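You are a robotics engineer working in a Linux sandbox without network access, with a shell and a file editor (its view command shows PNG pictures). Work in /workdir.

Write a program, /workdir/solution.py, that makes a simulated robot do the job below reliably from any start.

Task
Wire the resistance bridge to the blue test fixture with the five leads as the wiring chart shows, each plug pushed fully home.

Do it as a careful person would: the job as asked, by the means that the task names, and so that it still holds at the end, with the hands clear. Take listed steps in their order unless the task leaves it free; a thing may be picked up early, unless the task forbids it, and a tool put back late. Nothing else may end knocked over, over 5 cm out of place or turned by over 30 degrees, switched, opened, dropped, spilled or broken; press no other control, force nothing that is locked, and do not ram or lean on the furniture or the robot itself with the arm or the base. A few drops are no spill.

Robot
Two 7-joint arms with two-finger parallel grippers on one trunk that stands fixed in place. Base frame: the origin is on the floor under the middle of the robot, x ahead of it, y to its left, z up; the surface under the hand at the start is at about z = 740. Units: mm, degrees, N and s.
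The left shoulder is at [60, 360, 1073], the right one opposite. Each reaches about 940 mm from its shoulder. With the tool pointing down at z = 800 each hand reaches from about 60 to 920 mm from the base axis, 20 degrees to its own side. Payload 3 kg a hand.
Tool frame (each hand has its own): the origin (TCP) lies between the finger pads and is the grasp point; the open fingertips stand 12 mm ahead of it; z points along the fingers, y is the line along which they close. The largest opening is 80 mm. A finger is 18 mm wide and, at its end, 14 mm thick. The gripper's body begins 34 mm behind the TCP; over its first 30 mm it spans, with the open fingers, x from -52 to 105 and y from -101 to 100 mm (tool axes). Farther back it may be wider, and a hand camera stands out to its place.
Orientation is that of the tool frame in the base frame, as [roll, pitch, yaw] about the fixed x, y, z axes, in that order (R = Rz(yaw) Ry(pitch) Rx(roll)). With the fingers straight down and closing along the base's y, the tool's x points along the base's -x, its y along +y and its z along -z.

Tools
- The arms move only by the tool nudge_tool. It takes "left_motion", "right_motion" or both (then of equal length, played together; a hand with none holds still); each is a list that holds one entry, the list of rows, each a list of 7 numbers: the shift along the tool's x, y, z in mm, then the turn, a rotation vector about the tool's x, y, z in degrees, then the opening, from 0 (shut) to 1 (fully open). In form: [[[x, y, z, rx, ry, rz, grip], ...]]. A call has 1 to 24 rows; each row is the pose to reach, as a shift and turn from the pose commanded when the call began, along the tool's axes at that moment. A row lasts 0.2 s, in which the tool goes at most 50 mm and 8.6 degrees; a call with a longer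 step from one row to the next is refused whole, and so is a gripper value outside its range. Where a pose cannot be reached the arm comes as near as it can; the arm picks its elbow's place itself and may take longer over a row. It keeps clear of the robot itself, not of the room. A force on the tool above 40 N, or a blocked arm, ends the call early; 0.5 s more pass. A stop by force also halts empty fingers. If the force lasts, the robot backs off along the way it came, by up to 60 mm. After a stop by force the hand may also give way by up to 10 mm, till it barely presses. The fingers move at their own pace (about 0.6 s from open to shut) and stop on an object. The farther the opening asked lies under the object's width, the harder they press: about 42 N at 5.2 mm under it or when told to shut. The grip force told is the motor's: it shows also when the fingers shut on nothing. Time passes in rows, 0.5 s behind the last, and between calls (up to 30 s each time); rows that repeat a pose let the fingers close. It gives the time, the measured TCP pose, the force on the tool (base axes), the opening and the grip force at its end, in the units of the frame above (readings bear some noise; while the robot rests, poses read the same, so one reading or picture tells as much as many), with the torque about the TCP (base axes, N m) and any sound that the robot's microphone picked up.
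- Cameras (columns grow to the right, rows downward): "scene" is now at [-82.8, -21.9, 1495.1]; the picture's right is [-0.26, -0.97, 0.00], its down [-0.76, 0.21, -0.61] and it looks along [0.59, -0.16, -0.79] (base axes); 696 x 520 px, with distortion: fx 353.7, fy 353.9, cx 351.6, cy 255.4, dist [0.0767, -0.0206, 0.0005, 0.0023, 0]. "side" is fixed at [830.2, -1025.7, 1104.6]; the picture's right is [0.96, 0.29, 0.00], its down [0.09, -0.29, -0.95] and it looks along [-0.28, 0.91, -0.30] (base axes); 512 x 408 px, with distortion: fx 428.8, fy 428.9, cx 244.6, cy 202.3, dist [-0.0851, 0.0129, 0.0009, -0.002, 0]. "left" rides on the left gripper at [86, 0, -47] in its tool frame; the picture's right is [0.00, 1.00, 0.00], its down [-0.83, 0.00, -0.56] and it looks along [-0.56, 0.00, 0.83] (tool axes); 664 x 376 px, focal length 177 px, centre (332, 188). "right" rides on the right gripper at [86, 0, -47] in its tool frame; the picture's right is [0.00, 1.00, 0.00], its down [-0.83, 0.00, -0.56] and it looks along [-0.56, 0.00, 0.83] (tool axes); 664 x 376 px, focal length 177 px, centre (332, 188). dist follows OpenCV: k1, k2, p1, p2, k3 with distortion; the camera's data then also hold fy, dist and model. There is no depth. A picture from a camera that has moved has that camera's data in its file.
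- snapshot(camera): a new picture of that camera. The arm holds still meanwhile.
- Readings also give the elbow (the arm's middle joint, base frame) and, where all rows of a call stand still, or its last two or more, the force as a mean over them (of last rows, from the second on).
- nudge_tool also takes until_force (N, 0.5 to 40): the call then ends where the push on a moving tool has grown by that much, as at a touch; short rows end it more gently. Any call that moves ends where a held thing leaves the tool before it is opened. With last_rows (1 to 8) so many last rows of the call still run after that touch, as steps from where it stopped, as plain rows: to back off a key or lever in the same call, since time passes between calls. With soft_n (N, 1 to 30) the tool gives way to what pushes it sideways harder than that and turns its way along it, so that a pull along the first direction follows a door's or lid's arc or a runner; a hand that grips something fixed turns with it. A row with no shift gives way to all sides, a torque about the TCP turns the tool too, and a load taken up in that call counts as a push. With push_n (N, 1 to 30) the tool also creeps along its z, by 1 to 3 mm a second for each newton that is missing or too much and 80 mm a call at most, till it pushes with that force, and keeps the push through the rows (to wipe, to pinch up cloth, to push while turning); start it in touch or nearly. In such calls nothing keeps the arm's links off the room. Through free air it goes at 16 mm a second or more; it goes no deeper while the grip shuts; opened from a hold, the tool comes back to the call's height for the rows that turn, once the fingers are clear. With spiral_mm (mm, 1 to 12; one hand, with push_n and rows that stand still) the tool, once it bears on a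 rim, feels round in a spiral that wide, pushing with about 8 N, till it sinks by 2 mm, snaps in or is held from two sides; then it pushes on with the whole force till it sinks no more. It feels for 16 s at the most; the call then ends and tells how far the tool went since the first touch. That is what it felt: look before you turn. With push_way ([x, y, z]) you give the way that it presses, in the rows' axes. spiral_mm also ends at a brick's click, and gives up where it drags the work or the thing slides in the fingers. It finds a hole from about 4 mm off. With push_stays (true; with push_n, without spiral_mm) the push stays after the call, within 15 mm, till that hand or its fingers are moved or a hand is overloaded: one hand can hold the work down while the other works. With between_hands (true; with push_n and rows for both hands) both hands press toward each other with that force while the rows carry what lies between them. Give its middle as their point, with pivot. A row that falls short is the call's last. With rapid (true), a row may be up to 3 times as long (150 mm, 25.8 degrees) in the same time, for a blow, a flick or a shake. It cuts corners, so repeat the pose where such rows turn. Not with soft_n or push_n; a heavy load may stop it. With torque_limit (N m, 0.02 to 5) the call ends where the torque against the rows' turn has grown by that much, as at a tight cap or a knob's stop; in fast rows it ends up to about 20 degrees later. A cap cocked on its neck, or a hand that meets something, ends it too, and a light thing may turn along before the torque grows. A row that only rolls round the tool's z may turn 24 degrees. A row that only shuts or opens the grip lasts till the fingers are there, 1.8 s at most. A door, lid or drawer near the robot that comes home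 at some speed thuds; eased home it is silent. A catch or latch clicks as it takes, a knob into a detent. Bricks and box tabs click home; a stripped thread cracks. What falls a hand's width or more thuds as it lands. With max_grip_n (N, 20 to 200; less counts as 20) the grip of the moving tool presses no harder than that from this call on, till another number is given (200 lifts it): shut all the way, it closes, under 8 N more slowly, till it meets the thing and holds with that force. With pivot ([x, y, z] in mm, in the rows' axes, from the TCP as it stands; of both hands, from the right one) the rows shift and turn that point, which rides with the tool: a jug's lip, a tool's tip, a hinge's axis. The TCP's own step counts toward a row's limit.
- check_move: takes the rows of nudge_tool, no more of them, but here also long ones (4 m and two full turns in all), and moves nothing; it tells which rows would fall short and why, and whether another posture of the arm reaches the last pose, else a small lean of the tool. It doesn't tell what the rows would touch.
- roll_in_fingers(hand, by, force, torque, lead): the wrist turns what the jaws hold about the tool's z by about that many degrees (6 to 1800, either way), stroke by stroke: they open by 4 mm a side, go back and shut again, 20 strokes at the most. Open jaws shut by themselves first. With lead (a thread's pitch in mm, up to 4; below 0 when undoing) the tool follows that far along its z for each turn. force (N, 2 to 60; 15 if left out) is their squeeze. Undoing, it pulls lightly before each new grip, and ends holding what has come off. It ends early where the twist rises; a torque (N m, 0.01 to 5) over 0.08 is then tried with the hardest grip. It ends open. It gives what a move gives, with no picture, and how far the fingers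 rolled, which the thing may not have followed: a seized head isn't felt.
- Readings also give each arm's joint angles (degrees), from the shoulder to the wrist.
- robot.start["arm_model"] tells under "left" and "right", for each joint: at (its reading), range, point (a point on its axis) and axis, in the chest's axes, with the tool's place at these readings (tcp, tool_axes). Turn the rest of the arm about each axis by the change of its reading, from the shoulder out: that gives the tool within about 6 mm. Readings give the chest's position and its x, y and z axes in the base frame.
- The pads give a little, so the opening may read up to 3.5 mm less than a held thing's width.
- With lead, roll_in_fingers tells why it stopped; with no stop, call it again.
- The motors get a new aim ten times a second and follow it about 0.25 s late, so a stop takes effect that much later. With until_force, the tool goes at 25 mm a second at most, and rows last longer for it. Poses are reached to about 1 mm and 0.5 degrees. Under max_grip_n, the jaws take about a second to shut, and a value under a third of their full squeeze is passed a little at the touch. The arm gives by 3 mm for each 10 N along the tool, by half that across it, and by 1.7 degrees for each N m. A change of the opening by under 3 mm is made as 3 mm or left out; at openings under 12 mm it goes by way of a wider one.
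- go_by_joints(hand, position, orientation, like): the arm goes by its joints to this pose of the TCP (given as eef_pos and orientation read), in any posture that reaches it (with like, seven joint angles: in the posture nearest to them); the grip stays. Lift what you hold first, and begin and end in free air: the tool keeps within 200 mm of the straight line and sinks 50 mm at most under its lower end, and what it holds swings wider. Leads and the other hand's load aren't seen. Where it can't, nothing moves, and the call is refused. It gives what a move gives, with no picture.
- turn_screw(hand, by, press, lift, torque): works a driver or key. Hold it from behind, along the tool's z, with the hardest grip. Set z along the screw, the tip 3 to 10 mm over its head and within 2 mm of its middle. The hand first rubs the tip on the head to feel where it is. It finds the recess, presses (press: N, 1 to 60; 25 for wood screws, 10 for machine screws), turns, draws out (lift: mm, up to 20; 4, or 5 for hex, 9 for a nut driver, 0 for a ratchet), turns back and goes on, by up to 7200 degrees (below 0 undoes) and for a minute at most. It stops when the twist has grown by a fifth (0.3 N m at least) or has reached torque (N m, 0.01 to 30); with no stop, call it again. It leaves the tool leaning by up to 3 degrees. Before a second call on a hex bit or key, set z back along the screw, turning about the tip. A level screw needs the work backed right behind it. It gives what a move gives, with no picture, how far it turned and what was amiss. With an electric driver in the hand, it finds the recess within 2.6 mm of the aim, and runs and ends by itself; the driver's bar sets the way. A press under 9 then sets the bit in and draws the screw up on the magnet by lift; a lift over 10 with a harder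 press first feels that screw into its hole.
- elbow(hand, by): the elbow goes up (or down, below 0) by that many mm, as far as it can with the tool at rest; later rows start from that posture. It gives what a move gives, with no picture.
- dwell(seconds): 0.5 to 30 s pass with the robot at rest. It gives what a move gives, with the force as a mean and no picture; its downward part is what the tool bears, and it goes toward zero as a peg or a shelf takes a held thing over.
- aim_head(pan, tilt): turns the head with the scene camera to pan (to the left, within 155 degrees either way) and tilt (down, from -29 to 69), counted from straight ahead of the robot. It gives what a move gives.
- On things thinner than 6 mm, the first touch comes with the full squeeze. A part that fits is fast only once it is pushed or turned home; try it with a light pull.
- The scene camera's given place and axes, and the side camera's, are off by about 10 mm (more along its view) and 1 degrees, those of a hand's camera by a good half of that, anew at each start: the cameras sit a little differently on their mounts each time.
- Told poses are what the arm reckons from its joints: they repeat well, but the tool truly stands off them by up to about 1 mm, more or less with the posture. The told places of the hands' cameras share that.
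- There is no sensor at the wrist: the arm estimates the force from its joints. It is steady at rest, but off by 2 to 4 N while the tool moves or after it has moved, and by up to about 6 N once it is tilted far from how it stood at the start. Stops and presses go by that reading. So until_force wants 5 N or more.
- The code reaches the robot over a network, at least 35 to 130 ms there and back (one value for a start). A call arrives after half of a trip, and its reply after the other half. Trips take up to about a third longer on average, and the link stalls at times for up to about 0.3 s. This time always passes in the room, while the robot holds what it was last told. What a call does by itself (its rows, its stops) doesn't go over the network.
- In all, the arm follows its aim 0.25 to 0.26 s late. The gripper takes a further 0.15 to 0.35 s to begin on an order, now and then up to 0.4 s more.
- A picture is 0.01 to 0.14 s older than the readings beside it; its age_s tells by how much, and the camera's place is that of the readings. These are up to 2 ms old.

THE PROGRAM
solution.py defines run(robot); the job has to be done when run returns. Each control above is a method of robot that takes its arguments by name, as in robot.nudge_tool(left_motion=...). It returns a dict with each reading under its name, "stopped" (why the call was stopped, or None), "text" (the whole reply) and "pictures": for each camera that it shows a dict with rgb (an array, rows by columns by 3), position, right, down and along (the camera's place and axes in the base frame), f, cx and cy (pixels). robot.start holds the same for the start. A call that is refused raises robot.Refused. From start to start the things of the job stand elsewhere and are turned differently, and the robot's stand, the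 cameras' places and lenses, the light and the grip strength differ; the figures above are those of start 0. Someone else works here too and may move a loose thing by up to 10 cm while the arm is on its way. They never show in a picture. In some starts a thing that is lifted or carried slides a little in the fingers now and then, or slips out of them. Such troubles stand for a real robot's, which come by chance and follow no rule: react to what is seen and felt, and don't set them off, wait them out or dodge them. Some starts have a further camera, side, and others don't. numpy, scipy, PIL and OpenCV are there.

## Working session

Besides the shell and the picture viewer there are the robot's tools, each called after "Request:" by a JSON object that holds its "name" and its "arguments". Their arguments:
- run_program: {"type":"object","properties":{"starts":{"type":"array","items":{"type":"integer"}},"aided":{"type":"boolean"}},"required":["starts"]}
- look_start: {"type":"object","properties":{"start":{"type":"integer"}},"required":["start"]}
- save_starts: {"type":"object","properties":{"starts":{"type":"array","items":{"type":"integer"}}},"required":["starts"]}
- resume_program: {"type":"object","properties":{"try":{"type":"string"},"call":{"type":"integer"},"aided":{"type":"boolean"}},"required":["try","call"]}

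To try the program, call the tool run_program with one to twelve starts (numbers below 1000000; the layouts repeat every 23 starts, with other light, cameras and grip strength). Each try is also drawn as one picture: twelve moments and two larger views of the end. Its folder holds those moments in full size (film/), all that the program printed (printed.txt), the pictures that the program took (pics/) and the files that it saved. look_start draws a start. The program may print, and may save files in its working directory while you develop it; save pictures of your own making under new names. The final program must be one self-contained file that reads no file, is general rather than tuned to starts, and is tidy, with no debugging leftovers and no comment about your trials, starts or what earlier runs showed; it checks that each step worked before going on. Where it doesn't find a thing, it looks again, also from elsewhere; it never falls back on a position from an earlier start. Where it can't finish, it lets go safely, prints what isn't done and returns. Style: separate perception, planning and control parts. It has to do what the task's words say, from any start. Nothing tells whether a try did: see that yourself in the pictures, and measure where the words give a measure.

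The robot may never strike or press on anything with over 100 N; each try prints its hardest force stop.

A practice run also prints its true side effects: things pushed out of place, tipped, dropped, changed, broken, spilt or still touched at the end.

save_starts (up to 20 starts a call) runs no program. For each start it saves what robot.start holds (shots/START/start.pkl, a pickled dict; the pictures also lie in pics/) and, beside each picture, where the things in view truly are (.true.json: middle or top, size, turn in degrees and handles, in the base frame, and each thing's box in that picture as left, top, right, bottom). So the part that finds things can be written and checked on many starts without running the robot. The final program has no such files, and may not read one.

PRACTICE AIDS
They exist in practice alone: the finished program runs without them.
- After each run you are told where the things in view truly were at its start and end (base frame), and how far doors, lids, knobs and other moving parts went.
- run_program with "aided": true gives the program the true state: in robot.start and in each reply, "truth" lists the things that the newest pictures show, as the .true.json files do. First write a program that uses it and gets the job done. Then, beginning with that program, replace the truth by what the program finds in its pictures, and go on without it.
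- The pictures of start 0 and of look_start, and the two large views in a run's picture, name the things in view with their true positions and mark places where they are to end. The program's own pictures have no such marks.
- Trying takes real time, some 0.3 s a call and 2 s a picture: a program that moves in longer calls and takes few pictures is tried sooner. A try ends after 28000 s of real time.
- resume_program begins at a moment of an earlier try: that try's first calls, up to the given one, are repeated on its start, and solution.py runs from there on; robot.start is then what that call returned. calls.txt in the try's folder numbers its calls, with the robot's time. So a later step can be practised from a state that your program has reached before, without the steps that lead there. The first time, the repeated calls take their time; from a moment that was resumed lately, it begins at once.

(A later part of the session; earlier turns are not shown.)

```bash
cd /workdir && cat src/p_hand.py src/q_job.py
```

```text
# =============================================================================
# Control: handling a lead
# =============================================================================

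PLUG_WIDTHS = (9.5, 13.8)
TOUCH_FORCE, PULL_FORCE, DRAG_FORCE, FIRM_PUSH, HARD_PUSH = 7.0, 10.0, 14.0, 17.0, 26.0
ROCKING = (0.0, 2.5, -2.5, 5.0, -5.0, 0.0)
ENTERED = 4.0
BOX_LIFT, BOX_STEP = 13.0, 33.0


class Mishap(Exception):
    """A step didn't work, and may be tried again."""


class Hemmed(Mishap):
    """Another lead keeps the fingers from getting a good hold of the plug."""


class Handler:
    """Carries out the planner's actions.  Each begins and ends at the travelling height."""

    def __init__(self, arm, scout):
        self.arm, self.scout, self.bench = arm, scout, scout.bench
        self.taken = self.rest_force = None
        self.aim = 0.0      # how far to the right of where they are seen the sockets are felt

    def raised(self, pose, height=TRAVEL_HEIGHT):
        return within_reach(pose.at_height(self.bench.table + height))

    def inland(self, pose):
        """The pose, moved in from the front edge of the table."""
        frame = self.bench.frame
        return pose.shifted(max(0.0, -185.0 - frame.local(pose.position)[1]) * frame.inward)

    def rise(self):
        pose = self.arm.pose
        waypoints = [pose.shifted(40 * UP)] if pose.position[2] < self.bench.table + TRAVEL_HEIGHT - 50 else []
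        self.arm.go(*waypoints, self.raised(pose, TRAVEL_HEIGHT + 6), step=20.0)

    def come_down(self, pose, beyond=3.0):
        """Brings the fingertips down to a pose, or on to what they meet before."""
        hover = pose.shifted(16 * UP)
        if not (self.arm.go(self.raised(pose), pose.at_height(self.bench.table + 80), step=30.0)
                and self.arm.go(hover, step=5.0, until_force=DRAG_FORCE)):
            raise Mishap("the way down is blocked")
        self.arm.settle(hover)
        if not self.arm.is_at(hover):
            raise Mishap("the place is out of reach")
        self.arm.go(pose.shifted(-beyond * UP), step=2.0, until_force=TOUCH_FORCE)
        log('    down', self.arm.position - pose.position, self.arm.force, self.arm.reply['stopped'] is not None, self.arm.reading('joint angles'))

    def release(self):
        self.arm.grip(max(self.arm.opening, RELEASE_OPENING))
        self.taken = None
        self.rise()
        self.shed()

    def shed(self):
        """Leaves no cable on the fingers, where it would drag the boxes along."""
        arm = self.arm
        for angle in (55.0, 60.0, 64.0):
            before = self.scout.view()
            arm.grip(arm.FULL_OPENING)
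            if not hangs_on_fingers(before, self.scout.view()):
                arm.go(self.raised(arm.pose, CLEAR_HEIGHT))
                break
            if arm.go(self.raised(replace(arm.pose, lean=0.0), CLEAR_HEIGHT), step=5.0, until_force=PULL_FORCE):
                arm.sway(angle)
                arm.sway(-angle)
            arm.grip(RELEASE_OPENING)
        arm.opening = RELEASE_OPENING

    def take(self, action):
        """Shuts the fingers on a lead."""
        self.arm.opening = action.opening
        self.come_down(action.pose)
        if self.arm.position[2] > action.pose.position[2] + (2.5 if action.kind == INSERT else 8.0):
            raise Hemmed("a finger stands on another lead")
        self.arm.grip(0.0)
        self.taken = self.arm.pose
        log('    took', self.arm.width, self.arm.position - action.pose.position)

    def lift(self):
        """Lifts what has been taken; False if it is held fast."""
        return (self.arm.go(self.taken.shifted(8 * UP), step=4.0, until_force=DRAG_FORCE)
                and self.arm.go(self.taken.shifted(40 * UP), self.raised(self.inland(self.taken)),
                                step=5.0, until_force=PULL_FORCE))

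    def lay(self, pose):
        """Sets down what the fingers hold."""
        if self.arm.go(self.raised(pose), pose.at_height(self.bench.table + 80), step=20.0):
            self.arm.go(pose.shifted(12 * UP), step=5.0, until_force=DRAG_FORCE)
            self.arm.go(pose, step=3.0, until_force=TOUCH_FORCE)
        self.release()

    def let_go(self):
        """Puts back whatever the fingers still hold, and rises."""
        if self.taken and self.arm.width > 0.5 and self.arm.position[2] > self.taken.position[2] + 10:
            self.rise()
            self.lay(self.inland(self.taken))
        else:
            self.release()

    def shift(self, action):
        self.take(action)
        if self.arm.width < 0.5:
            raise Mishap("the fingers shut on nothing")
        if not (self.lift() and self.arm.go(self.raised(action.end), step=5.0, until_force=PULL_FORCE)):
            log('    shift stopped', self.arm.reply['stopped'], self.arm.force)
            raise Mishap("the lead is caught, or has slipped")
        self.lay(action.end)

    def rake(self, action):
        self.arm.opening = action.opening
        self.come_down(action.pose)
        end = action.end.at_height(self.arm.position[2] + 0.6)
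        free = self.arm.go(end, step=5.0, until_force=DRAG_FORCE)
        log('    raked', self.arm.position - end.position, self.arm.force, self.arm.reply['stopped'])
        self.arm.nudge(3 * unit(action.pose.position - action.end.position) + 3 * UP)
        self.rise()
        if not free:
            raise Mishap("the lead is caught")

    def check_hold(self):
        if not PLUG_WIDTHS[0] < self.arm.width < PLUG_WIDTHS[1]:
            log('    width', self.arm.width, self.arm.reply['stopped'], self.bench.frame.local(self.arm.position))
            raise Mishap("no single plug is between the fingers")

    def at_socket(self, end, hold, depth):
        panel = self.bench.panels[end.box]
        return hold.at_socket(panel, end.index, depth).shifted(self.aim * panel.right)

    def tip_place(self, end, hold):
        """The held plug's tip against the mouth of the socket: to the right, in, and up."""
        panel = self.bench.panels[end.box]
        mouth = panel.socket(end.index) + self.aim * panel.right
        return panel.local(self.arm.position + self.arm.axes @ hold.tip) - panel.local(mouth)

    def insert(self, action, end):
        """Takes a loose plug to its socket and pushes it home."""
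        arm, plug = self.arm, action.plug
        self.take(action)
        self.check_hold()
        taken, shut = self.taken, replace(plug, middle=plug.along(-action.behind), heading=self.taken.heading)
        hold = Hold((shut.along(action.behind + PIN_TIP) - taken.position) @ taken.axes * [1, 0, 1],
                    taken.lean + plug.dip)
        front = self.raised(self.at_socket(end, hold, -45))
        moved = self.lift() and arm.go(replace(front, position=arm.position), front, step=25.0)
        self.check_hold()
        if not moved:
            raise Mishap("the lead is caught")
        view = self.scout.view()
        back = arm.position + arm.axes @ hold.tip - (PIN_TIP - BODY_BACK) * direction(front.heading)
        if held_colour(view, self.bench, arm.pose, back) != end.colour:
            raise Mishap("another plug is between the fingers")
        moved = self.scout.follow(view, end.box, SURE_MATCH)
        if moved is None or moved > FAR_MOVE:
            self.scout.face_box(end.box)
        arm.go(self.raised(self.at_socket(end, hold, -30)), step=20.0)
        end.at_socket = True
        if not arm.go(self.at_socket(end, hold, -25).shifted(20 * UP), self.at_socket(end, hold, -9),
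                      step=5.0, until_force=DRAG_FORCE):
            raise Mishap("the way to the socket is blocked")
        self.check_hold()
        if not any(self.enter(end, hold, offset) for offset in (0.0, 4.0, -4.0)):
            self.withdraw(end)
            raise Mishap("the pin didn't find the socket")
        self.push_home(end, hold)

    def take_seated(self, end, depth, lean):
        """Takes hold of a plug that is this deep in its socket."""
        hold = Hold.usual(lean)
        self.arm.opening = RELEASE_OPENING
        self.come_down(self.at_socket(end, hold, depth), beyond=0.0)
        self.arm.settle(self.at_socket(end, hold, depth), tolerance=0.4)
        self.rest_force, self.arm.snapped = self.arm.force, False
        self.arm.grip(0.0)
        self.check_hold()
        return hold

    def reseat(self, end):
        """Pushes home a plug that has been left in its socket."""
        hold = self.take_seated(end, HOME_DEPTH - 5, reseat_lean(self.bench, end.box, end.index))
        place = self.bench.panels[end.box].point((end.index - 2) * SOCKET_PITCH, -130, touch_height(INSERT_LEAN))
        self.taken = Pose(place, self.arm.pose.heading, INSERT_LEAN)
        self.push_home(end, hold)

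    def step_box_back(self, end):
        """Lifts a box's front by a seated plug and sets it down further back, so that its feet step over a cable."""
        arm, panel = self.arm, self.bench.panels[end.box]
        self.take_seated(end, HOME_DEPTH + 1.5, INSERT_LEAN)
        start = arm.position
        for shift in (BOX_LIFT * UP, BOX_STEP * panel.inward):
            if not arm.go(arm.pose.shifted(shift), step=2.0, until_force=HARD_PUSH):
                break
        arm.go(arm.pose.shifted(-BOX_LIFT * UP - 2.0 * panel.inward), step=2.0)
        log('    step', panel.local(arm.position) - panel.local(start), (arm.force - self.rest_force) @ hand_axes(panel.heading, 0) * [-1, -1, -1], arm.width, arm.reply['stopped'])
        self.bench.panels[end.box] = Panel(panel.middle + (arm.position - start) * [1, 1, 0], panel.heading)
        self.release()

    def withdraw(self, end):
        """Draws the plug back from the panel, or leaves it in its socket if that holds it."""
        back = self.arm.pose.shifted(-35 * self.bench.panels[end.box].inward)
        if not self.arm.go(back, step=2.0, until_force=TOUCH_FORCE + 2):
            log('    left in', self.arm.position - back.position)
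            self.release()

    def enter(self, end, hold, offset):
        """Feels the pin into the socket, aiming this much above it; whether it went in."""
        arm, inward = self.arm, self.bench.panels[end.box].inward
        before = self.at_socket(end, hold, -9).shifted(offset * UP)
        arm.settle(before, tolerance=0.4)
        if not arm.is_at(before):
            raise Mishap("the socket is out of reach")
        self.rest_force, arm.snapped = arm.force, False
        arm.go(before.shifted(23 * inward), step=1.5, until_force=TOUCH_FORCE)
        log('    enter', offset, self.tip_place(end, hold), 'aim %.1f' % self.aim, arm.snapped)
        if self.tip_place(end, hold)[1] < ENTERED + 2 and arm.width > PLUG_WIDTHS[0]:
            arm.nudge(np.zeros(3), rows=4, push_n=11.0, spiral_mm=5.0, push_way=[*map(float, inward @ arm.axes)])
            log('    spiral', self.tip_place(end, hold), str(arm.reply['stopped'])[31:50], arm.snapped)
        self.check_hold()
        if self.tip_place(end, hold)[1] < ENTERED and not arm.snapped:
            arm.nudge(-10 * inward)
            return False
        return True

    def push_home(self, end, hold):
        """Pushes an entered plug till it snaps in, and lets go of it.

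        A plug that slants in the fingers finds its socket too high or too low, and would wedge.
        So the hand first turns about the pin by as much, and then rocks if need be.
        """
        arm, panel, tilt = self.arm, self.bench.panels[end.box], 0.0
        aside, _, rise = self.tip_place(end, hold)
        slant = np.degrees(np.clip(rise, -7, 7) / np.linalg.norm(hold.tip)) if abs(rise) > 0.8 else 0.0
        pivot = panel.socket(end.index) + 4 * panel.inward
        for angle in slant + np.array(ROCKING):
            if not arm.snapped and angle != tilt and self.may_tilt(end, hold, angle - tilt, pivot):
                arm.tilt(angle - tilt, pivot)
                log('      rock %.1f' % angle, self.tip_place(end, hold), '%.1f' % arm.pose.lean, 'SNAP' * arm.snapped)
                tilt = angle
            self.press(end, hold, FIRM_PUSH, HOME_DEPTH + 4)
        self.press(end, hold, HARD_PUSH, HOME_DEPTH + 5)
        arm.nudge(-0.2 * max((self.rest_force - arm.force) @ panel.inward - 4, 0) * panel.inward)
        if not arm.snapped:
            self.withdraw(end)
            raise Mishap("the plug didn't go home")
        self.aim += 0.5 * np.clip(aside, -2, 2)
        self.release()

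    def may_tilt(self, end, hold, angle, pivot):
        """Whether the hand, tilted by so much, would keep off the box till the plug is home."""
        pose, rest = self.arm.pose, max(HOME_DEPTH - self.tip_place(end, hold)[1], 0.0)
        tilted = replace(pose, lean=pose.lean + angle)
        tilted.position = pivot + tilted.axes @ pose.axes.T @ (pose.position - pivot) + rest * direction(pose.heading)
        return angle > 0 or clears([self.bench.boxes()[end.box]], tilted)

    def press(self, end, hold, force, depth):
        """Pushes in short steps till the plug snaps in, or this force or depth is reached."""
        arm, inward = self.arm, self.bench.panels[end.box].inward
        while (not arm.snapped and (self.rest_force - arm.force) @ inward < force
               and self.tip_place(end, hold)[1] < depth and arm.nudge(1.2 * inward)):
            log('      push', self.tip_place(end, hold)[[1, 0, 2]], (arm.force - self.rest_force) @ hand_axes(heading_of(inward), 0) * [1, 1, -1], '%.1f' % arm.width, '%.1f %.1f' % (arm.pose.heading - heading_of(inward), arm.pose.lean - hold.lean), 'SNAP' * arm.snapped)

# =============================================================================
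# Control: the job
# =============================================================================

PARKED = Pose(np.array([180.0, 650.0, 1100.0]), 0.0, 0.0)
MAX_ROUNDS, MAX_SETBACKS, MAX_RESCUES, PATIENCE = 80, 12, 4, 3
PROUD = 3.4


@dataclass(eq=False)
class End:
    """One end of a lead, the socket that it is for, and how it has gone so far."""
    colour: str
    box: int
    index: int
    plug: Plug = None
    setbacks: float = 0.0
    rescues: int = 0
    tried: list = field(default_factory=list)
    at_socket: bool = False
    hemmed: bool = False

    def __str__(self):
        return f"the {self.colour} lead to socket {self.index + 1} of the {BOX_NAMES[self.box]}"


class Job:
    """Works through the ends of the leads, looking again before each action."""

    def __init__(self, robot):
        self.robot, self.arm = robot, Arm(robot, "right")
        self.scout = Scout(self.arm)
        self.bench = self.handler = self.top = None
        self.ends, self.stepped = [], set()

    def prepare(self):
        Arm(self.robot, "left").go(PARKED)
        self.arm.take_posture()
        self.arm.opening = RELEASE_OPENING
        self.scout.survey()
        self.bench, self.handler = self.scout.bench, Handler(self.arm, self.scout)
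        self.ends = [End(*end) for end in working_order(self.scout.chart())]

    def is_done(self, end):
        return (end.box, end.index) in self.bench.plugged

    def mark_done(self, end):
        self.bench.plugged[end.box, end.index] = end.colour
        end.at_socket = False

    def open_ends(self):
        return [end for end in self.ends if not self.is_done(end)]

    def partner(self, end):
        return next(other for other in self.ends if other.colour == end.colour and other is not end)

    def find_ends(self):
        """Looks over the table and gives each open end its loose plug, the left one to the bridge."""
        self.top, frame = self.scout.overview(), self.bench.frame
        for end in self.ends:
            end.plug = None
        for colour in COLOURS:
            ends = sorted((end for end in self.open_ends() if end.colour == colour and not end.at_socket),
                          key=lambda end: end.box)
            plugs = find_plugs(self.top, colour, 5) if ends else []
            plugs = [plug for plug in plugs if plug.score > PLAIN_PLUG[colour] - 0.1]
            plugs = sorted(likeliest_ends(self.top, plugs, len(ends)), key=lambda plug: frame.local(plug.middle)[0])
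            if len(plugs) == 1 and len(ends) == 2 and frame.local(plugs[0].middle)[0] > 130:
                ends = ends[1:]
            for end, plug in zip(ends, plugs):
                end.plug = plug

    def cable_of(self, end, plug):
        """The way along an end's cable, from its plug, or else from where it is last seen."""
        if plug:
            return trace_cable(self.top, plug)
        other = self.partner(end)
        if self.is_done(other):
            panel = self.bench.panels[other.box]
            place = panel.point((other.index - 2) * SOCKET_PITCH, -25, PLUG_RADIUS)
            return cable_end(self.top, Plug(end.colour, place, panel.heading))
        return other.plug and cable_end(self.top, other.plug)

    def plan(self, end, may_insert):
        """Takes a close look at the end's plug, and finds the next action for it."""
        near, plug = self.scout.close_up(end.colour, end.plug.middle) if end.plug else (None, None)
        cable, limit = self.cable_of(end, plug), 9.0 + 2 * end.setbacks
        log('   plug', plug and (self.bench.frame.local(plug.middle)[:2], int(plug.heading), '%.2f' % plug.score))
        if cable is None:
            return None
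        top = self.scout.strip(self.top.views + near.views) if near else self.top
        planner = Planner(self.bench, top, end)
        action = planner.best(plug, cable, limit, may_insert)
        if action and action.kind == INSERT:
            action = planner.best(self.scout.measure(near, plug), cable, limit, may_insert)
        return action

    def recover(self, end):
        """Pushes home a plug that has been left in its socket, if it is there."""
        end.at_socket = self.scout.seated(end.box)[end.index] == end.colour
        if end.at_socket:
            log('   reseat')
            self.handler.reseat(end)
            self.mark_done(end)

    def advance(self, end, may_insert=True):
        """One action for an end whose plug lies loose."""
        action, end.hemmed = self.plan(end, may_insert and not end.hemmed), False
        if action is None:
            raise Mishap("there is no way to take it just now")
        log('  ', action.kind, '%.1f beh %d hd %d lean %d op %d' % (action.cost, action.behind, action.pose.heading, action.pose.lean, action.opening), self.bench.frame.local(action.pose.position)[:2], action.end and (self.bench.frame.local(action.end.position)[:2], int(action.end.heading)))
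        end.tried.append(action)
        if action.kind == INSERT:
            self.handler.insert(action, end)
            self.mark_done(end)
        else:
            (self.handler.shift if action.kind == SHIFT else self.handler.rake)(action)
            end.setbacks += 0.5

    def unhook(self, handle):
        """Steps a box back over a cable, with a seated plug for a handle."""
        self.scout.face_box(handle.box)
        self.handler.step_box_back(handle)
        self.stepped.add(handle.box)
        self.scout.face_box(handle.box)

    def next_step(self, hopeful):
        """The end to work on next, and what to call for it.

        A lead that is hooked under a box waits till a seated plug can serve to lift the box.  An end
        that gives trouble lets the others go first, and a plug about to be boxed in is first moved.
        """
        for end in hopeful:
            if end.at_socket:
                return end, self.recover
        self.find_ends()
        hooks = {end.colour: hooked_behind(self.bench, end.plug) for end in hopeful
                 if end.plug and hooked_behind(self.bench, end.plug)}
        hooks = {colour: hook for colour, hook in hooks.items() if hook[0] not in self.stepped}
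        for (box, side), handle in itertools.product(hooks.values(), self.ends):
            if (handle.box == box and self.is_done(handle) and side * (handle.index - 2) >= 0
                    and handle.setbacks < MAX_SETBACKS):
                log('unhook', hooks)
                return handle, self.unhook
        end = min(hopeful, key=lambda end: (end.colour in hooks, end.setbacks // PATIENCE))
        for other in hopeful:
            if (other is not end and other.plug and other.colour not in hooks and other.rescues < MAX_RESCUES
                    and would_box_in(self.bench, end.box, end.index, other.plug.middle)):
                log('rescue before', end)
                return other, self.rescue
        return end, self.advance

    def rescue(self, end):
        end.rescues += 1
        self.advance(end, may_insert=False)

    def attempt(self, end, step):
        log(end, 't=%.0f' % self.arm.reply['time_s'])
        try:
            step(end)
        except (Mishap, self.robot.Refused) as mishap:
            print(f"{end}: {mishap}")
            log('   MISHAP', mishap)
            self.handler.let_go()
            end.hemmed = isinstance(mishap, Hemmed)
            end.setbacks += 1
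            if not end.hemmed:
                self.scout.find_boxes()

    def inspect(self):
        """Looks at both panels, and reopens the ends whose plugs have come out or stand proud."""
        for box in (FIXTURE, BRIDGE):
            colours, protrusions = self.scout.seated(box), self.scout.protrusions(box)
            log('inspect', box, colours)
            for end in (end for end in self.ends if end.box == box):
                if colours[end.index] is None:
                    del self.bench.plugged[box, end.index]
                elif protrusions[end.index] > PROUD:
                    del self.bench.plugged[box, end.index]
                    end.at_socket, end.setbacks = True, max(end.setbacks, MAX_SETBACKS - 2)

    def work(self):
        self.prepare()
        for _ in range(MAX_ROUNDS):
            if not self.open_ends():
                self.inspect()
            hopeful = [end for end in self.open_ends() if end.setbacks < MAX_SETBACKS]
            if not hopeful:
                break
            self.attempt(*self.next_step(hopeful))

    def leave(self):
        """Lets go, and takes the hand up out of the way."""
        if self.handler:
            self.handler.let_go()
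            self.arm.go(Pose(self.bench.frame.point(130, -220, 300), unwound(self.bench.frame.heading), 0.0))


def run(robot):
    job = Job(robot)
    try:
        job.work()
    except (Unfinished, robot.Refused) as reason:
        print(f"Not done: {reason}")
    job.leave()
    for end in job.open_ends():
        print(f"Not done: {end}")
```

Request:
{"name": "run_program", "arguments": {"starts": [176,173,172,165,161,182,174,178,163,166,168,180], "aided": true}}

```text
start 176: the program ran to its end; ended at 1154 s after 751 calls; force stops 0; side effects: none; picture: runs/026_start176/film.png
truly, at the start (base frame, mm): blue test lead middle [520.0, -241.0, 742.0]; blue banana plug middle [345.0, -54.0, 746.0], turned 43.0 degrees; blue banana plug middle [695.0, -429.0, 746.0], turned 43.0 degrees; red test lead middle [600.0, -265.0, 742.0]; red banana plug middle [418.0, -84.0, 746.0], turned 45.0 degrees; red banana plug middle [781.0, -446.0, 746.0], turned 45.0 degrees; black test lead middle [682.0, -223.0, 743.0]; black banana plug middle [472.0, -82.0, 747.0], turned 47.0 degrees; black banana plug middle [897.0, -356.0, 747.0], turned 50.0 degrees; yellow test lead middle [583.0, -171.0, 742.0]; yellow banana plug middle [402.0, 11.0, 746.0], turned 45.0 degrees; yellow banana plug middle [758.0, -358.0, 746.0], turned 40.0 degrees; green test lead middle [622.0, -133.0, 743.0]; green banana plug middle [448.0, 54.0, 746.0], turned 45.0 degrees; green banana plug middle [768.0, -342.0, 746.0], turned 32.0 degrees; resistance bridge middle [643.0, 47.0, 792.0], turned -45.0 degrees
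truly, at the end (base frame, mm): blue test lead middle [610.0, -200.0, 759.0]; blue banana plug middle [618.0, -44.0, 780.0], turned -43.0 degrees; blue banana plug middle [787.0, -176.0, 780.0], turned 133.0 degrees; red test lead middle [566.0, -142.0, 760.0]; red banana plug middle [526.0, 41.0, 780.0], turned -42.0 degrees; red banana plug middle [757.0, -145.0, 780.0], turned 133.0 degrees; black test lead middle [647.0, -234.0, 755.0]; black banana plug middle [649.0, -73.0, 780.0], turned -43.0 degrees; black banana plug middle [814.0, -207.0, 780.0], turned 133.0 degrees; yellow test lead middle [563.0, -146.0, 759.0]; yellow banana plug middle [557.0, 13.0, 780.0], turned -43.0 degrees; yellow banana plug middle [729.0, -115.0, 780.0], turned 133.0 degrees; green test lead middle [641.0, -198.0, 758.0]; green banana plug middle [588.0, -15.0, 780.0], turned -43.0 degrees; green banana plug middle [844.0, -238.0, 780.0], turned 133.0 degrees; resistance bridge middle [647.0, 49.0, 792.0], turned -43.0 degrees
the black lead to socket 5 of the bridge: a finger stands on another lead
the yellow lead to socket 1 of the fixture: the fingers shut on nothing
the yellow lead to socket 1 of the fixture: the plug didn't go home

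start 173: the program ran to its end; ended at 1199 s after 768 calls; force stops 0; side effects: none; picture: runs/026_start173/film.png
truly, at the start (base frame, mm): blue test lead middle [516.0, -168.0, 742.0]; blue banana plug middle [333.0, 12.0, 746.0], turned 46.0 degrees; blue banana plug middle [699.0, -348.0, 746.0], turned 46.0 degrees; red test lead middle [524.0, -112.0, 742.0]; red banana plug middle [343.0, 69.0, 746.0], turned 45.0 degrees; red banana plug middle [705.0, -294.0, 746.0], turned 45.0 degrees; black test lead middle [592.0, -125.0, 742.0]; black banana plug middle [414.0, 59.0, 746.0], turned 44.0 degrees; black banana plug middle [771.0, -309.0, 746.0], turned 44.0 degrees; yellow test lead middle [560.0, -54.0, 742.0]; yellow banana plug middle [379.0, 127.0, 746.0], turned 45.0 degrees; yellow banana plug middle [741.0, -236.0, 746.0], turned 45.0 degrees; green test lead middle [637.0, -20.0, 742.0]; green banana plug middle [437.0, 140.0, 746.0], turned 51.0 degrees; green banana plug middle [837.0, -181.0, 746.0], turned 51.0 degrees; resistance bridge middle [608.0, 153.0, 792.0], turned -45.0 degrees
truly, at the end (base frame, mm): blue test lead middle [591.0, -85.0, 755.0]; blue banana plug middle [583.0, 69.0, 780.0], turned -44.0 degrees; blue banana plug middle [742.0, -61.0, 780.0], turned 136.0 degrees; red test lead middle [542.0, -33.0, 760.0]; red banana plug middle [493.0, 157.0, 780.0], turned -44.0 degrees; red banana plug middle [713.0, -31.0, 780.0], turned 136.0 degrees; black test lead middle [646.0, -123.0, 762.0]; black banana plug middle [614.0, 40.0, 780.0], turned -44.0 degrees; black banana plug middle [773.0, -90.0, 780.0], turned 136.0 degrees; yellow test lead middle [556.0, -48.0, 757.0]; yellow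 banana plug middle [523.0, 128.0, 780.0], turned -44.0 degrees; yellow banana plug middle [683.0, -1.0, 780.0], turned 136.0 degrees; green test lead middle [600.0, -83.0, 756.0]; green banana plug middle [553.0, 98.0, 780.0], turned -44.0 degrees; green banana plug middle [803.0, -119.0, 780.0], turned 135.0 degrees; resistance bridge middle [614.0, 161.0, 792.0], turned -44.0 degrees
the green lead to socket 5 of the fixture: the lead is caught
the black lead to socket 4 of the fixture: there is no way to take it just now
the black lead to socket 4 of the fixture: the fingers shut on nothing
the black lead to socket 4 of the fixture: the way down is blocked

start 172: the program ran to its end; ended at 1133 s after 712 calls; force stops 0; side effects: none; picture: runs/026_start172/film.png
truly, at the start (base frame, mm): blue test lead middle [554.0, -144.0, 742.0]; blue banana plug middle [386.0, 50.0, 746.0], turned 41.0 degrees; blue banana plug middle [722.0, -338.0, 746.0], turned 41.0 degrees; red test lead middle [592.0, -104.0, 742.0]; red banana plug middle [413.0, 80.0, 746.0], turned 44.0 degrees; red banana plug middle [771.0, -287.0, 746.0], turned 44.0 degrees; black test lead middle [595.0, -54.0, 742.0]; black banana plug middle [415.0, 128.0, 746.0], turned 45.0 degrees; black banana plug middle [775.0, -237.0, 746.0], turned 45.0 degrees; yellow test lead middle [634.0, -40.0, 742.0]; yellow banana plug middle [452.0, 140.0, 746.0], turned 45.0 degrees; yellow banana plug middle [817.0, -220.0, 746.0], turned 45.0 degrees; green test lead middle [671.0, -19.0, 742.0]; green banana plug middle [490.0, 163.0, 746.0], turned 45.0 degrees; green banana plug middle [850.0, -202.0, 746.0], turned 45.0 degrees; resistance bridge middle [679.0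, 153.0, 792.0], turned -45.0 degrees
truly, at the end (base frame, mm): blue test lead middle [617.0, -73.0, 762.0]; blue banana plug middle [650.0, 65.0, 780.0], turned -45.0 degrees; blue banana plug middle [801.0, -93.0, 780.0], turned 125.0 degrees; red test lead middle [587.0, -36.0, 763.0]; red banana plug middle [561.0, 155.0, 780.0], turned -45.0 degrees; red banana plug middle [777.0, -59.0, 780.0], turned 125.0 degrees; black test lead middle [651.0, -123.0, 757.0]; black banana plug middle [680.0, 36.0, 780.0], turned -45.0 degrees; black banana plug middle [826.0, -127.0, 780.0], turned 125.0 degrees; yellow test lead middle [582.0, -42.0, 756.0]; yellow banana plug middle [591.0, 125.0, 780.0], turned -45.0 degrees; yellow banana plug middle [752.0, -25.0, 780.0], turned 125.0 degrees; green test lead middle [653.0, -96.0, 757.0]; green banana plug middle [621.0, 96.0, 780.0], turned -45.0 degrees; green banana plug middle [849.0, -162.0, 780.0], turned 124.0 degrees; resistance bridge middle [683.0, 157.0, 792.0], turned -45.0 degrees
the yellow lead to socket 1 of the fixture: the lead is caught
the yellow lead to socket 1 of the fixture: no single plug is between the fingers
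the green lead to socket 5 of the fixture: the lead is caught

start 165: the program ran to its end; ended at 1188 s after 756 calls; force stops 0; side effects: none; picture: runs/026_start165/film.png
truly, at the start (base frame, mm): blue test lead middle [498.0, -159.0, 742.0]; blue banana plug middle [313.0, 18.0, 746.0], turned 46.0 degrees; blue banana plug middle [684.0, -336.0, 746.0], turned 46.0 degrees; red test lead middle [528.0, -144.0, 742.0]; red banana plug middle [343.0, 35.0, 746.0], turned 46.0 degrees; red banana plug middle [712.0, -321.0, 746.0], turned 46.0 degrees; black test lead middle [529.0, -76.0, 742.0]; black banana plug middle [341.0, 98.0, 746.0], turned 47.0 degrees; black banana plug middle [718.0, -250.0, 746.0], turned 47.0 degrees; yellow test lead middle [594.0, -70.0, 742.0]; yellow banana plug middle [415.0, 113.0, 746.0], turned 44.0 degrees; yellow banana plug middle [774.0, -254.0, 746.0], turned 44.0 degrees; green test lead middle [633.0, -62.0, 742.0]; green banana plug middle [454.0, 122.0, 746.0], turned 44.0 degrees; green banana plug middle [811.0, -246.0, 746.0], turned 44.0 degrees; resistance bridge middle [608.0, 153.0, 792.0], turned -45.0 degrees
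truly, at the end (base frame, mm): blue test lead middle [537.0, -74.0, 761.0]; blue banana plug middle [576.0, 61.0, 780.0], turned -45.0 degrees; blue banana plug middle [717.0, -88.0, 780.0], turned 127.0 degrees; red test lead middle [509.0, -40.0, 763.0]; red banana plug middle [488.0, 151.0, 780.0], turned -45.0 degrees; red banana plug middle [693.0, -54.0, 780.0], turned 127.0 degrees; black test lead middle [574.0, -127.0, 757.0]; black banana plug middle [606.0, 32.0, 780.0], turned -45.0 degrees; black banana plug middle [743.0, -121.0, 780.0], turned 127.0 degrees; yellow test lead middle [504.0, -45.0, 757.0]; yellow banana plug middle [517.0, 120.0, 780.0], turned -45.0 degrees; yellow banana plug middle [667.0, -20.0, 780.0], turned 127.0 degrees; green test lead middle [580.0, -106.0, 754.0]; green banana plug middle [547.0, 91.0, 780.0], turned -45.0 degrees; green banana plug middle [768.0, -155.0, 779.0], turned 127.0 degrees; resistance bridge middle [608.0, 153.0, 792.0], turned -45.0 degrees
the red lead to socket 2 of the fixture: no single plug is between the fingers
the green lead to socket 5 of the fixture: the lead is caught
the black lead to socket 4 of the fixture: a finger stands on another lead

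start 161: the program ran to its end; ended at 1730 s after 1093 calls; force stops 0; side effects: none; picture: runs/026_start161/film.png
truly, at the start (base frame, mm): blue test lead middle [515.0, -334.0, 742.0]; blue banana plug middle [340.0, -147.0, 746.0], turned 43.0 degrees; blue banana plug middle [690.0, -522.0, 746.0], turned 43.0 degrees; red test lead middle [503.0, -242.0, 742.0]; red banana plug middle [311.0, -71.0, 746.0], turned 48.0 degrees; red banana plug middle [694.0, -412.0, 746.0], turned 48.0 degrees; black test lead middle [607.0, -281.0, 744.0]; black banana plug middle [436.0, -99.0, 746.0], turned 32.0 degrees; black banana plug middle [799.0, -446.0, 746.0], turned 41.0 degrees; yellow test lead middle [542.0, -223.0, 743.0]; yellow banana plug middle [347.0, -57.0, 746.0], turned 50.0 degrees; yellow banana plug middle [746.0, -373.0, 747.0], turned 67.0 degrees; green test lead middle [642.0, -186.0, 742.0]; green banana plug middle [471.0, 5.0, 746.0], turned 42.0 degrees; green banana plug middle [813.0, -377.0, 746.0], turned 42.0 degrees; resistance bridge middle [608.0, 11.0, 792.0], turned -45.0 degrees
truly, at the end (base frame, mm): blue test lead middle [546.0, -216.0, 759.0]; blue banana plug middle [577.0, -80.0, 780.0], turned -45.0 degrees; blue banana plug middle [728.0, -226.0, 780.0], turned 128.0 degrees; red test lead middle [516.0, -180.0, 760.0]; red banana plug middle [487.0, 8.0, 780.0], turned -45.0 degrees; red banana plug middle [702.0, -192.0, 780.0], turned 128.0 degrees; black test lead middle [608.0, -279.0, 765.0]; black banana plug middle [607.0, -109.0, 780.0], turned -45.0 degrees; black banana plug middle [753.0, -258.0, 780.0], turned -52.0 degrees; yellow test lead middle [507.0, -183.0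, 757.0]; yellow banana plug middle [518.0, -21.0, 780.0], turned -45.0 degrees; yellow banana plug middle [675.0, -160.0, 780.0], turned 129.0 degrees; green test lead middle [632.0, -232.0, 772.0]; green banana plug middle [547.0, -51.0, 780.0], turned -45.0 degrees; green banana plug middle [780.0, -292.0, 780.0], turned 129.0 degrees; resistance bridge middle [609.0, 12.0, 792.0], turned -45.0 degrees
the red lead to socket 2 of the fixture: the lead is caught
the green lead to socket 3 of the bridge: there is no way to take it just now
the green lead to socket 3 of the bridge: there is no way to take it just now
the green lead to socket 3 of the bridge: there is no way to take it just now
the green lead to socket 3 of the bridge: there is no way to take it just now
the green lead to socket 3 of the bridge: there is no way to take it just now
the green lead to socket 3 of the bridge: there is no way to take it just now
the green lead to socket 3 of the bridge: there is no way to take it just now
the black lead to socket 4 of the fixture: there is no way to take it just now
the black lead to socket 4 of the fixture: there is no way to take it just now
the black lead to socket 4 of the fixture: there is no way to take it just now
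the black lead to socket 4 of the fixture: the fingers shut on nothing

start 182: the program ran to its end; ended at 949 s after 600 calls; force stops 0; side effects: none; picture: runs/026_start182/film.png
truly, at the start (base frame, mm): blue test lead middle [598.0, -184.0, 742.0]; blue banana plug middle [410.0, -9.0, 746.0], turned 47.0 degrees; blue banana plug middle [786.0, -358.0, 746.0], turned 47.0 degrees; red test lead middle [637.0, -170.0, 742.0]; red banana plug middle [451.0, 7.0, 746.0], turned 46.0 degrees; red banana plug middle [823.0, -346.0, 746.0], turned 46.0 degrees; black test lead middle [657.0, -115.0, 742.0]; black banana plug middle [471.0, 62.0, 746.0], turned 46.0 degrees; black banana plug middle [842.0, -293.0, 746.0], turned 46.0 degrees; yellow test lead middle [648.0, -59.0, 742.0]; yellow banana plug middle [467.0, 123.0, 746.0], turned 45.0 degrees; yellow banana plug middle [830.0, -240.0, 746.0], turned 45.0 degrees; green test lead middle [675.0, -32.0, 742.0]; green banana plug middle [494.0, 149.0, 746.0], turned 45.0 degrees; green banana plug middle [857.0, -213.0, 746.0], turned 45.0 degrees; resistance bridge middle [679.0, 153.0, 792.0], turned -45.0 degrees
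truly, at the end (base frame, mm): blue test lead middle [642.0, -98.0, 757.0]; blue banana plug middle [647.0, 62.0, 780.0], turned -45.0 degrees; blue banana plug middle [795.0, -102.0, 780.0], turned 143.0 degrees; red test lead middle [590.0, -49.0, 761.0]; red banana plug middle [558.0, 151.0, 780.0], turned -45.0 degrees; red banana plug middle [761.0, -77.0, 780.0], turned 143.0 degrees; black test lead middle [692.0, -135.0, 757.0]; black banana plug middle [677.0, 32.0, 780.0], turned -45.0 degrees; black banana plug middle [828.0, -127.0, 780.0], turned 143.0 degrees; yellow test lead middle [583.0, -64.0, 756.0]; yellow banana plug middle [587.0, 120.0, 780.0], turned -45.0 degrees; yellow banana plug middle [728.0, -50.0, 780.0], turned 143.0 degrees; green test lead middle [667.0, -107.0, 762.0]; green banana plug middle [617.0, 91.0, 780.0], turned -44.0 degrees; green banana plug middle [861.0, -153.0, 780.0], turned 142.0 degrees; test fixture middle [848.0, -32.0, 785.0], turned -37.0 degrees

start 174: the program ran to its end; ended at 1355 s after 837 calls; force stops 0; side effects: none; picture: runs/026_start174/film.png
truly, at the start (base frame, mm): blue test lead middle [485.0, -138.0, 742.0]; blue banana plug middle [309.0, 49.0, 746.0], turned 43.0 degrees; blue banana plug middle [661.0, -324.0, 746.0], turned 43.0 degrees; red test lead middle [518.0, -111.0, 742.0]; red banana plug middle [340.0, 74.0, 746.0], turned 44.0 degrees; red banana plug middle [696.0, -295.0, 746.0], turned 44.0 degrees; black test lead middle [554.0, -93.0, 742.0]; black banana plug middle [377.0, 93.0, 746.0], turned 44.0 degrees; black banana plug middle [732.0, -278.0, 746.0], turned 44.0 degrees; yellow test lead middle [578.0, -59.0, 742.0]; yellow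 banana plug middle [396.0, 123.0, 746.0], turned 45.0 degrees; yellow banana plug middle [759.0, -240.0, 746.0], turned 45.0 degrees; green test lead middle [671.0, -21.0, 742.0]; green banana plug middle [472.0, 141.0, 746.0], turned 51.0 degrees; green banana plug middle [869.0, -184.0, 746.0], turned 51.0 degrees; resistance bridge middle [608.0, 153.0, 792.0], turned -45.0 degrees
truly, at the end (base frame, mm): blue test lead middle [557.0, -74.0, 760.0]; blue banana plug middle [574.0, 65.0, 780.0], turned -47.0 degrees; blue banana plug middle [745.0, -82.0, 780.0], turned 133.0 degrees; red test lead middle [529.0, -35.0, 762.0]; red banana plug middle [488.0, 156.0, 780.0], turned -46.0 degrees; red banana plug middle [717.0, -50.0, 780.0], turned 133.0 degrees; black test lead middle [594.0, -121.0, 757.0]; black banana plug middle [604.0, 35.0, 780.0], turned -47.0 degrees; black banana plug middle [774.0, -112.0, 780.0], turned 133.0 degrees; yellow test lead middle [529.0, -44.0, 760.0]; yellow banana plug middle [518.0, 127.0, 780.0], turned -47.0 degrees; yellow banana plug middle [687.0, -20.0, 780.0], turned 133.0 degrees; green test lead middle [603.0, -91.0, 756.0]; green banana plug middle [546.0, 96.0, 780.0], turned -46.0 degrees; green banana plug middle [803.0, -142.0, 780.0], turned 133.0 degrees; resistance bridge middle [609.0, 156.0, 792.0], turned -47.0 degrees
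the blue lead to socket 3 of the fixture: a finger stands on another lead
the green lead to socket 3 of the bridge: the plug didn't go home
the yellow lead to socket 2 of the bridge: the plug didn't go home

start 178: the program ran to its end; ended at 1266 s after 775 calls; force stops 0; side effects: none; picture: runs/026_start178/film.png
truly, at the start (base frame, mm): blue test lead middle [590.0, -299.0, 744.0]; blue banana plug middle [402.0, -142.0, 746.0], turned 29.0 degrees; blue banana plug middle [799.0, -436.0, 746.0], turned 43.0 degrees; red test lead middle [556.0, -251.0, 742.0]; red banana plug middle [379.0, -65.0, 746.0], turned 41.0 degrees; red banana plug middle [726.0, -442.0, 746.0], turned 43.0 degrees; black test lead middle [563.0, -191.0, 742.0]; black banana plug middle [381.0, -9.0, 746.0], turned 45.0 degrees; black banana plug middle [745.0, -371.0, 746.0], turned 46.0 degrees; yellow test lead middle [582.0, -147.0, 742.0]; yellow banana plug middle [391.0, 25.0, 746.0], turned 48.0 degrees; yellow banana plug middle [772.0, -318.0, 746.0], turned 48.0 degrees; green test lead middle [662.0, -71.0, 742.0]; green banana plug middle [509.0, 135.0, 747.0], turned 37.0 degrees; green banana plug middle [814.0, -277.0, 746.0], turned 37.0 degrees; resistance bridge middle [643.0, 47.0, 792.0], turned -45.0 degrees
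truly, at the end (base frame, mm): blue test lead middle [612.0, -202.0, 758.0]; blue banana plug middle [628.0, -27.0, 780.0], turned -48.0 degrees; blue banana plug middle [774.0, -192.0, 780.0], turned 134.0 degrees; red test lead middle [564.0, -129.0, 761.0]; red banana plug middle [544.0, 67.0, 780.0], turned -48.0 degrees; red banana plug middle [744.0, -162.0, 780.0], turned 134.0 degrees; black test lead middle [631.0, -219.0, 756.0]; black banana plug middle [658.0, -57.0, 780.0], turned -48.0 degrees; black banana plug middle [803.0, -222.0, 780.0], turned 134.0 degrees; yellow test lead middle [574.0, -149.0, 753.0]; yellow banana plug middle [573.0, 36.0, 780.0], turned -48.0 degrees; yellow banana plug middle [715.0, -132.0, 780.0], turned 134.0 degrees; green test lead middle [643.0, -180.0, 768.0]; green banana plug middle [601.0, 5.0, 780.0], turned -48.0 degrees; green banana plug middle [832.0, -253.0, 780.0], turned -46.0 degrees; test fixture middle [837.0, -131.0, 785.0], turned -46.0 degrees
the red lead to socket 1 of the bridge: the socket is out of reach

start 163: the program ran to its end; ended at 911 s after 604 calls; force stops 0; side effects: none; picture: runs/026_start163/film.png
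truly, at the start (base frame, mm): blue test lead middle [531.0, -196.0, 742.0]; blue banana plug middle [345.0, -20.0, 746.0], turned 47.0 degrees; blue banana plug middle [718.0, -372.0, 746.0], turned 47.0 degrees; red test lead middle [547.0, -133.0, 742.0]; red banana plug middle [368.0, 51.0, 746.0], turned 44.0 degrees; red banana plug middle [726.0, -317.0, 746.0], turned 44.0 degrees; black test lead middle [586.0, -121.0, 742.0]; black banana plug middle [405.0, 60.0, 746.0], turned 45.0 degrees; black banana plug middle [768.0, -302.0, 746.0], turned 45.0 degrees; yellow test lead middle [613.0, -84.0, 742.0]; yellow banana plug middle [433.0, 99.0, 746.0], turned 45.0 degrees; yellow banana plug middle [793.0, -267.0, 746.0], turned 45.0 degrees; green test lead middle [677.0, -67.0, 742.0]; green banana plug middle [493.0, 111.0, 746.0], turned 46.0 degrees; green banana plug middle [862.0, -245.0, 746.0], turned 46.0 degrees; resistance bridge middle [643.0, 117.0, 792.0], turned -45.0 degrees
truly, at the end (base frame, mm): blue test lead middle [627.0, -128.0, 756.0]; blue banana plug middle [612.0, 26.0, 780.0], turned -45.0 degrees; blue banana plug middle [782.0, -108.0, 780.0], turned 138.0 degrees; red test lead middle [568.0, -74.0, 762.0]; red banana plug middle [523.0, 115.0, 780.0], turned -45.0 degrees; red banana plug middle [750.0, -80.0, 780.0], turned 138.0 degrees; black test lead middle [663.0, -160.0, 760.0]; black banana plug middle [642.0, -3.0, 780.0], turned -45.0 degrees; black banana plug middle [812.0, -137.0, 780.0], turned 139.0 degrees; yellow test lead middle [560.0, -85.0, 757.0]; yellow banana plug middle [552.0, 85.0, 780.0], turned -45.0 degrees; yellow banana plug middle [719.0, -53.0, 780.0], turned 138.0 degrees;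 green test lead middle [640.0, -132.0, 762.0]; green banana plug middle [582.0, 55.0, 780.0], turned -44.0 degrees; green banana plug middle [843.0, -165.0, 780.0], turned 138.0 degrees; resistance bridge middle [644.0, 118.0, 792.0], turned -45.0 degrees
the green lead to socket 5 of the fixture: the lead is caught

start 166: the program ran to its end; ended at 1512 s after 931 calls; force stops 0; side effects: none; picture: runs/026_start166/film.png
truly, at the start (base frame, mm): blue test lead middle [585.0, -184.0, 742.0]; blue banana plug middle [397.0, -9.0, 746.0], turned 47.0 degrees; blue banana plug middle [773.0, -358.0, 746.0], turned 47.0 degrees; red test lead middle [631.0, -157.0, 742.0]; red banana plug middle [442.0, 16.0, 746.0], turned 47.0 degrees; red banana plug middle [820.0, -330.0, 746.0], turned 47.0 degrees; black test lead middle [584.0, -72.0, 742.0]; black banana plug middle [400.0, 107.0, 746.0], turned 46.0 degrees; black banana plug middle [767.0, -251.0, 746.0], turned 46.0 degrees; yellow test lead middle [619.0, -27.0, 743.0]; yellow banana plug middle [428.0, 143.0, 746.0], turned 47.0 degrees; yellow banana plug middle [831.0, -166.0, 747.0], turned 70.0 degrees; green test lead middle [697.0, -71.0, 742.0]; green banana plug middle [538.0, 130.0, 746.0], turned 38.0 degrees; green banana plug middle [857.0, -272.0, 746.0], turned 42.0 degrees; resistance bridge middle [679.0, 153.0, 792.0], turned -45.0 degrees
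truly, at the end (base frame, mm): blue test lead middle [609.0, -83.0, 759.0]; blue banana plug middle [646.0, 61.0, 780.0], turned -45.0 degrees; blue banana plug middle [778.0, -85.0, 780.0], turned 126.0 degrees; red test lead middle [574.0, -39.0, 760.0]; red banana plug middle [558.0, 150.0, 780.0], turned -45.0 degrees; red banana plug middle [753.0, -51.0, 780.0], turned 126.0 degrees; black test lead middle [633.0, -117.0, 756.0]; black banana plug middle [676.0, 32.0, 780.0], turned -45.0 degrees; black banana plug middle [802.0, -119.0, 780.0], turned 126.0 degrees; yellow test lead middle [589.0, -52.0, 759.0]; yellow banana plug middle [588.0, 121.0, 780.0], turned -45.0 degrees; yellow banana plug middle [729.0, -17.0, 780.0], turned 126.0 degrees; green test lead middle [639.0, -104.0, 756.0]; green banana plug middle [617.0, 91.0, 780.0], turned -45.0 degrees; green banana plug middle [827.0, -153.0, 780.0], turned 126.0 degrees; test fixture middle [848.0, -34.0, 785.0], turned -54.0 degrees
the yellow lead to socket 1 of the fixture: a finger stands on another lead
the yellow lead to socket 1 of the fixture: a finger stands on another lead
the green lead to socket 3 of the bridge: the lead is caught
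the blue lead to socket 3 of the fixture: no single plug is between the fingers
the black lead to socket 4 of the fixture: no single plug is between the fingers
the black lead to socket 4 of the fixture: a finger stands on another lead

start 168: the program ran to its end; ended at 958 s after 640 calls; force stops 1, the hardest at 40 N; side effects: none; picture: runs/026_start168/film.png
truly, at the start (base frame, mm): blue test lead middle [516.0, -267.0, 742.0]; blue banana plug middle [339.0, -81.0, 746.0], turned 44.0 degrees; blue banana plug middle [692.0, -454.0, 746.0], turned 44.0 degrees; red test lead middle [586.0, -228.0, 743.0]; red banana plug middle [389.0, -65.0, 746.0], turned 51.0 degrees; red banana plug middle [786.0, -387.0, 746.0], turned 49.0 degrees; black test lead middle [511.0, -151.0, 742.0]; black banana plug middle [327.0, 24.0, 746.0], turned 46.0 degrees; black banana plug middle [643.0, -361.0, 746.0], turned 14.0 degrees; yellow test lead middle [567.0, -136.0, 742.0]; yellow banana plug middle [377.0, 37.0, 746.0], turned 48.0 degrees; yellow banana plug middle [757.0, -308.0, 746.0], turned 48.0 degrees; green test lead middle [614.0, -98.0, 742.0]; green banana plug middle [430.0, 80.0, 746.0], turned 46.0 degrees; green banana plug middle [797.0, -277.0, 746.0], turned 46.0 degrees; test fixture middle [770.0, -97.0, 785.0], turned -45.0 degrees
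truly, at the end (base frame, mm): blue test lead middle [537.0, -154.0, 761.0]; blue banana plug middle [576.0, -9.0, 780.0], turned -45.0 degrees; blue banana plug middle [707.0, -158.0, 780.0], turned 135.0 degrees; red test lead middle [504.0, -115.0, 763.0]; red banana plug middle [488.0, 80.0, 780.0], turned -45.0 degrees; red banana plug middle [678.0, -129.0, 780.0], turned 135.0 degrees; black test lead middle [570.0, -194.0, 758.0]; black banana plug middle [605.0, -39.0, 780.0], turned -45.0 degrees; black banana plug middle [737.0, -189.0, 780.0], turned 135.0 degrees; yellow test lead middle [502.0, -123.0, 758.0]; yellow banana plug middle [517.0, 50.0, 780.0], turned 135.0 degrees; yellow banana plug middle [649.0, -98.0, 780.0], turned 135.0 degrees; green test lead middle [577.0, -172.0, 757.0]; green banana plug middle [546.0, 20.0, 780.0], turned -45.0 degrees; green banana plug middle [767.0, -218.0, 780.0], turned 135.0 degrees; test fixture middle [770.0, -97.0, 785.0], turned -45.0 degrees
the green lead to socket 5 of the fixture: the lead is caught

start 180: the program ran to its end; ended at 1432 s after 893 calls; force stops 0; side effects: none; picture: runs/026_start180/film.png
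truly, at the start (base frame, mm): blue test lead middle [515.0, -252.0, 742.0]; blue banana plug middle [341.0, -64.0, 746.0], turned 43.0 degrees; blue banana plug middle [690.0, -439.0, 746.0], turned 43.0 degrees; red test lead middle [588.0, -230.0, 742.0]; red banana plug middle [406.0, -50.0, 746.0], turned 45.0 degrees; red banana plug middle [771.0, -410.0, 746.0], turned 45.0 degrees; black test lead middle [549.0, -160.0, 742.0]; black banana plug middle [371.0, 25.0, 746.0], turned 44.0 degrees; black banana plug middle [726.0, -345.0, 746.0], turned 44.0 degrees; yellow test lead middle [580.0, -126.0, 742.0]; yellow banana plug middle [397.0, 54.0, 746.0], turned 45.0 degrees; yellow banana plug middle [763.0, -306.0, 746.0], turned 45.0 degrees; green test lead middle [651.0, -136.0, 742.0]; green banana plug middle [460.0, 36.0, 746.0], turned 48.0 degrees; green banana plug middle [841.0, -308.0, 746.0], turned 48.0 degrees; resistance bridge middle [608.0, 82.0, 792.0], turned -45.0 degrees
truly, at the end (base frame, mm): blue test lead middle [558.0, -169.0, 758.0]; blue banana plug middle [576.0, -10.0, 780.0], turned -45.0 degrees; blue banana plug middle [728.0, -155.0, 780.0], turned 135.0 degrees; red test lead middle [523.0, -115.0, 758.0]; red banana plug middle [487.0, 80.0, 780.0], turned -45.0 degrees; red banana plug middle [699.0, -125.0, 780.0], turned 135.0 degrees; black test lead middle [577.0, -172.0, 760.0]; black banana plug middle [606.0, -39.0, 780.0], turned -45.0 degrees; black banana plug middle [758.0, -185.0, 780.0], turned 135.0 degrees; yellow test lead middle [501.0, -113.0, 756.0]; yellow banana plug middle [516.0, 50.0, 780.0], turned -90.0 degrees; yellow banana plug middle [669.0, -96.0, 780.0], turned 135.0 degrees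; green test lead middle [591.0, -168.0, 756.0]; green banana plug middle [546.0, 20.0, 780.0], turned -45.0 degrees; green banana plug middle [787.0, -216.0, 780.0], turned 135.0 degrees; resistance bridge middle [608.0, 82.0, 792.0], turned -45.0 degrees
the green lead to socket 5 of the fixture: the lead is caught
the green lead to socket 5 of the fixture: the lead is caught
the black lead to socket 4 of the fixture: no single plug is between the fingers
the black lead to socket 4 of the fixture: a finger stands on another lead
the red lead to socket 1 of the bridge: the fingers shut on nothing
the red lead to socket 1 of the bridge: the fingers shut on nothing
the red lead to socket 1 of the bridge: the fingers shut on nothing
```

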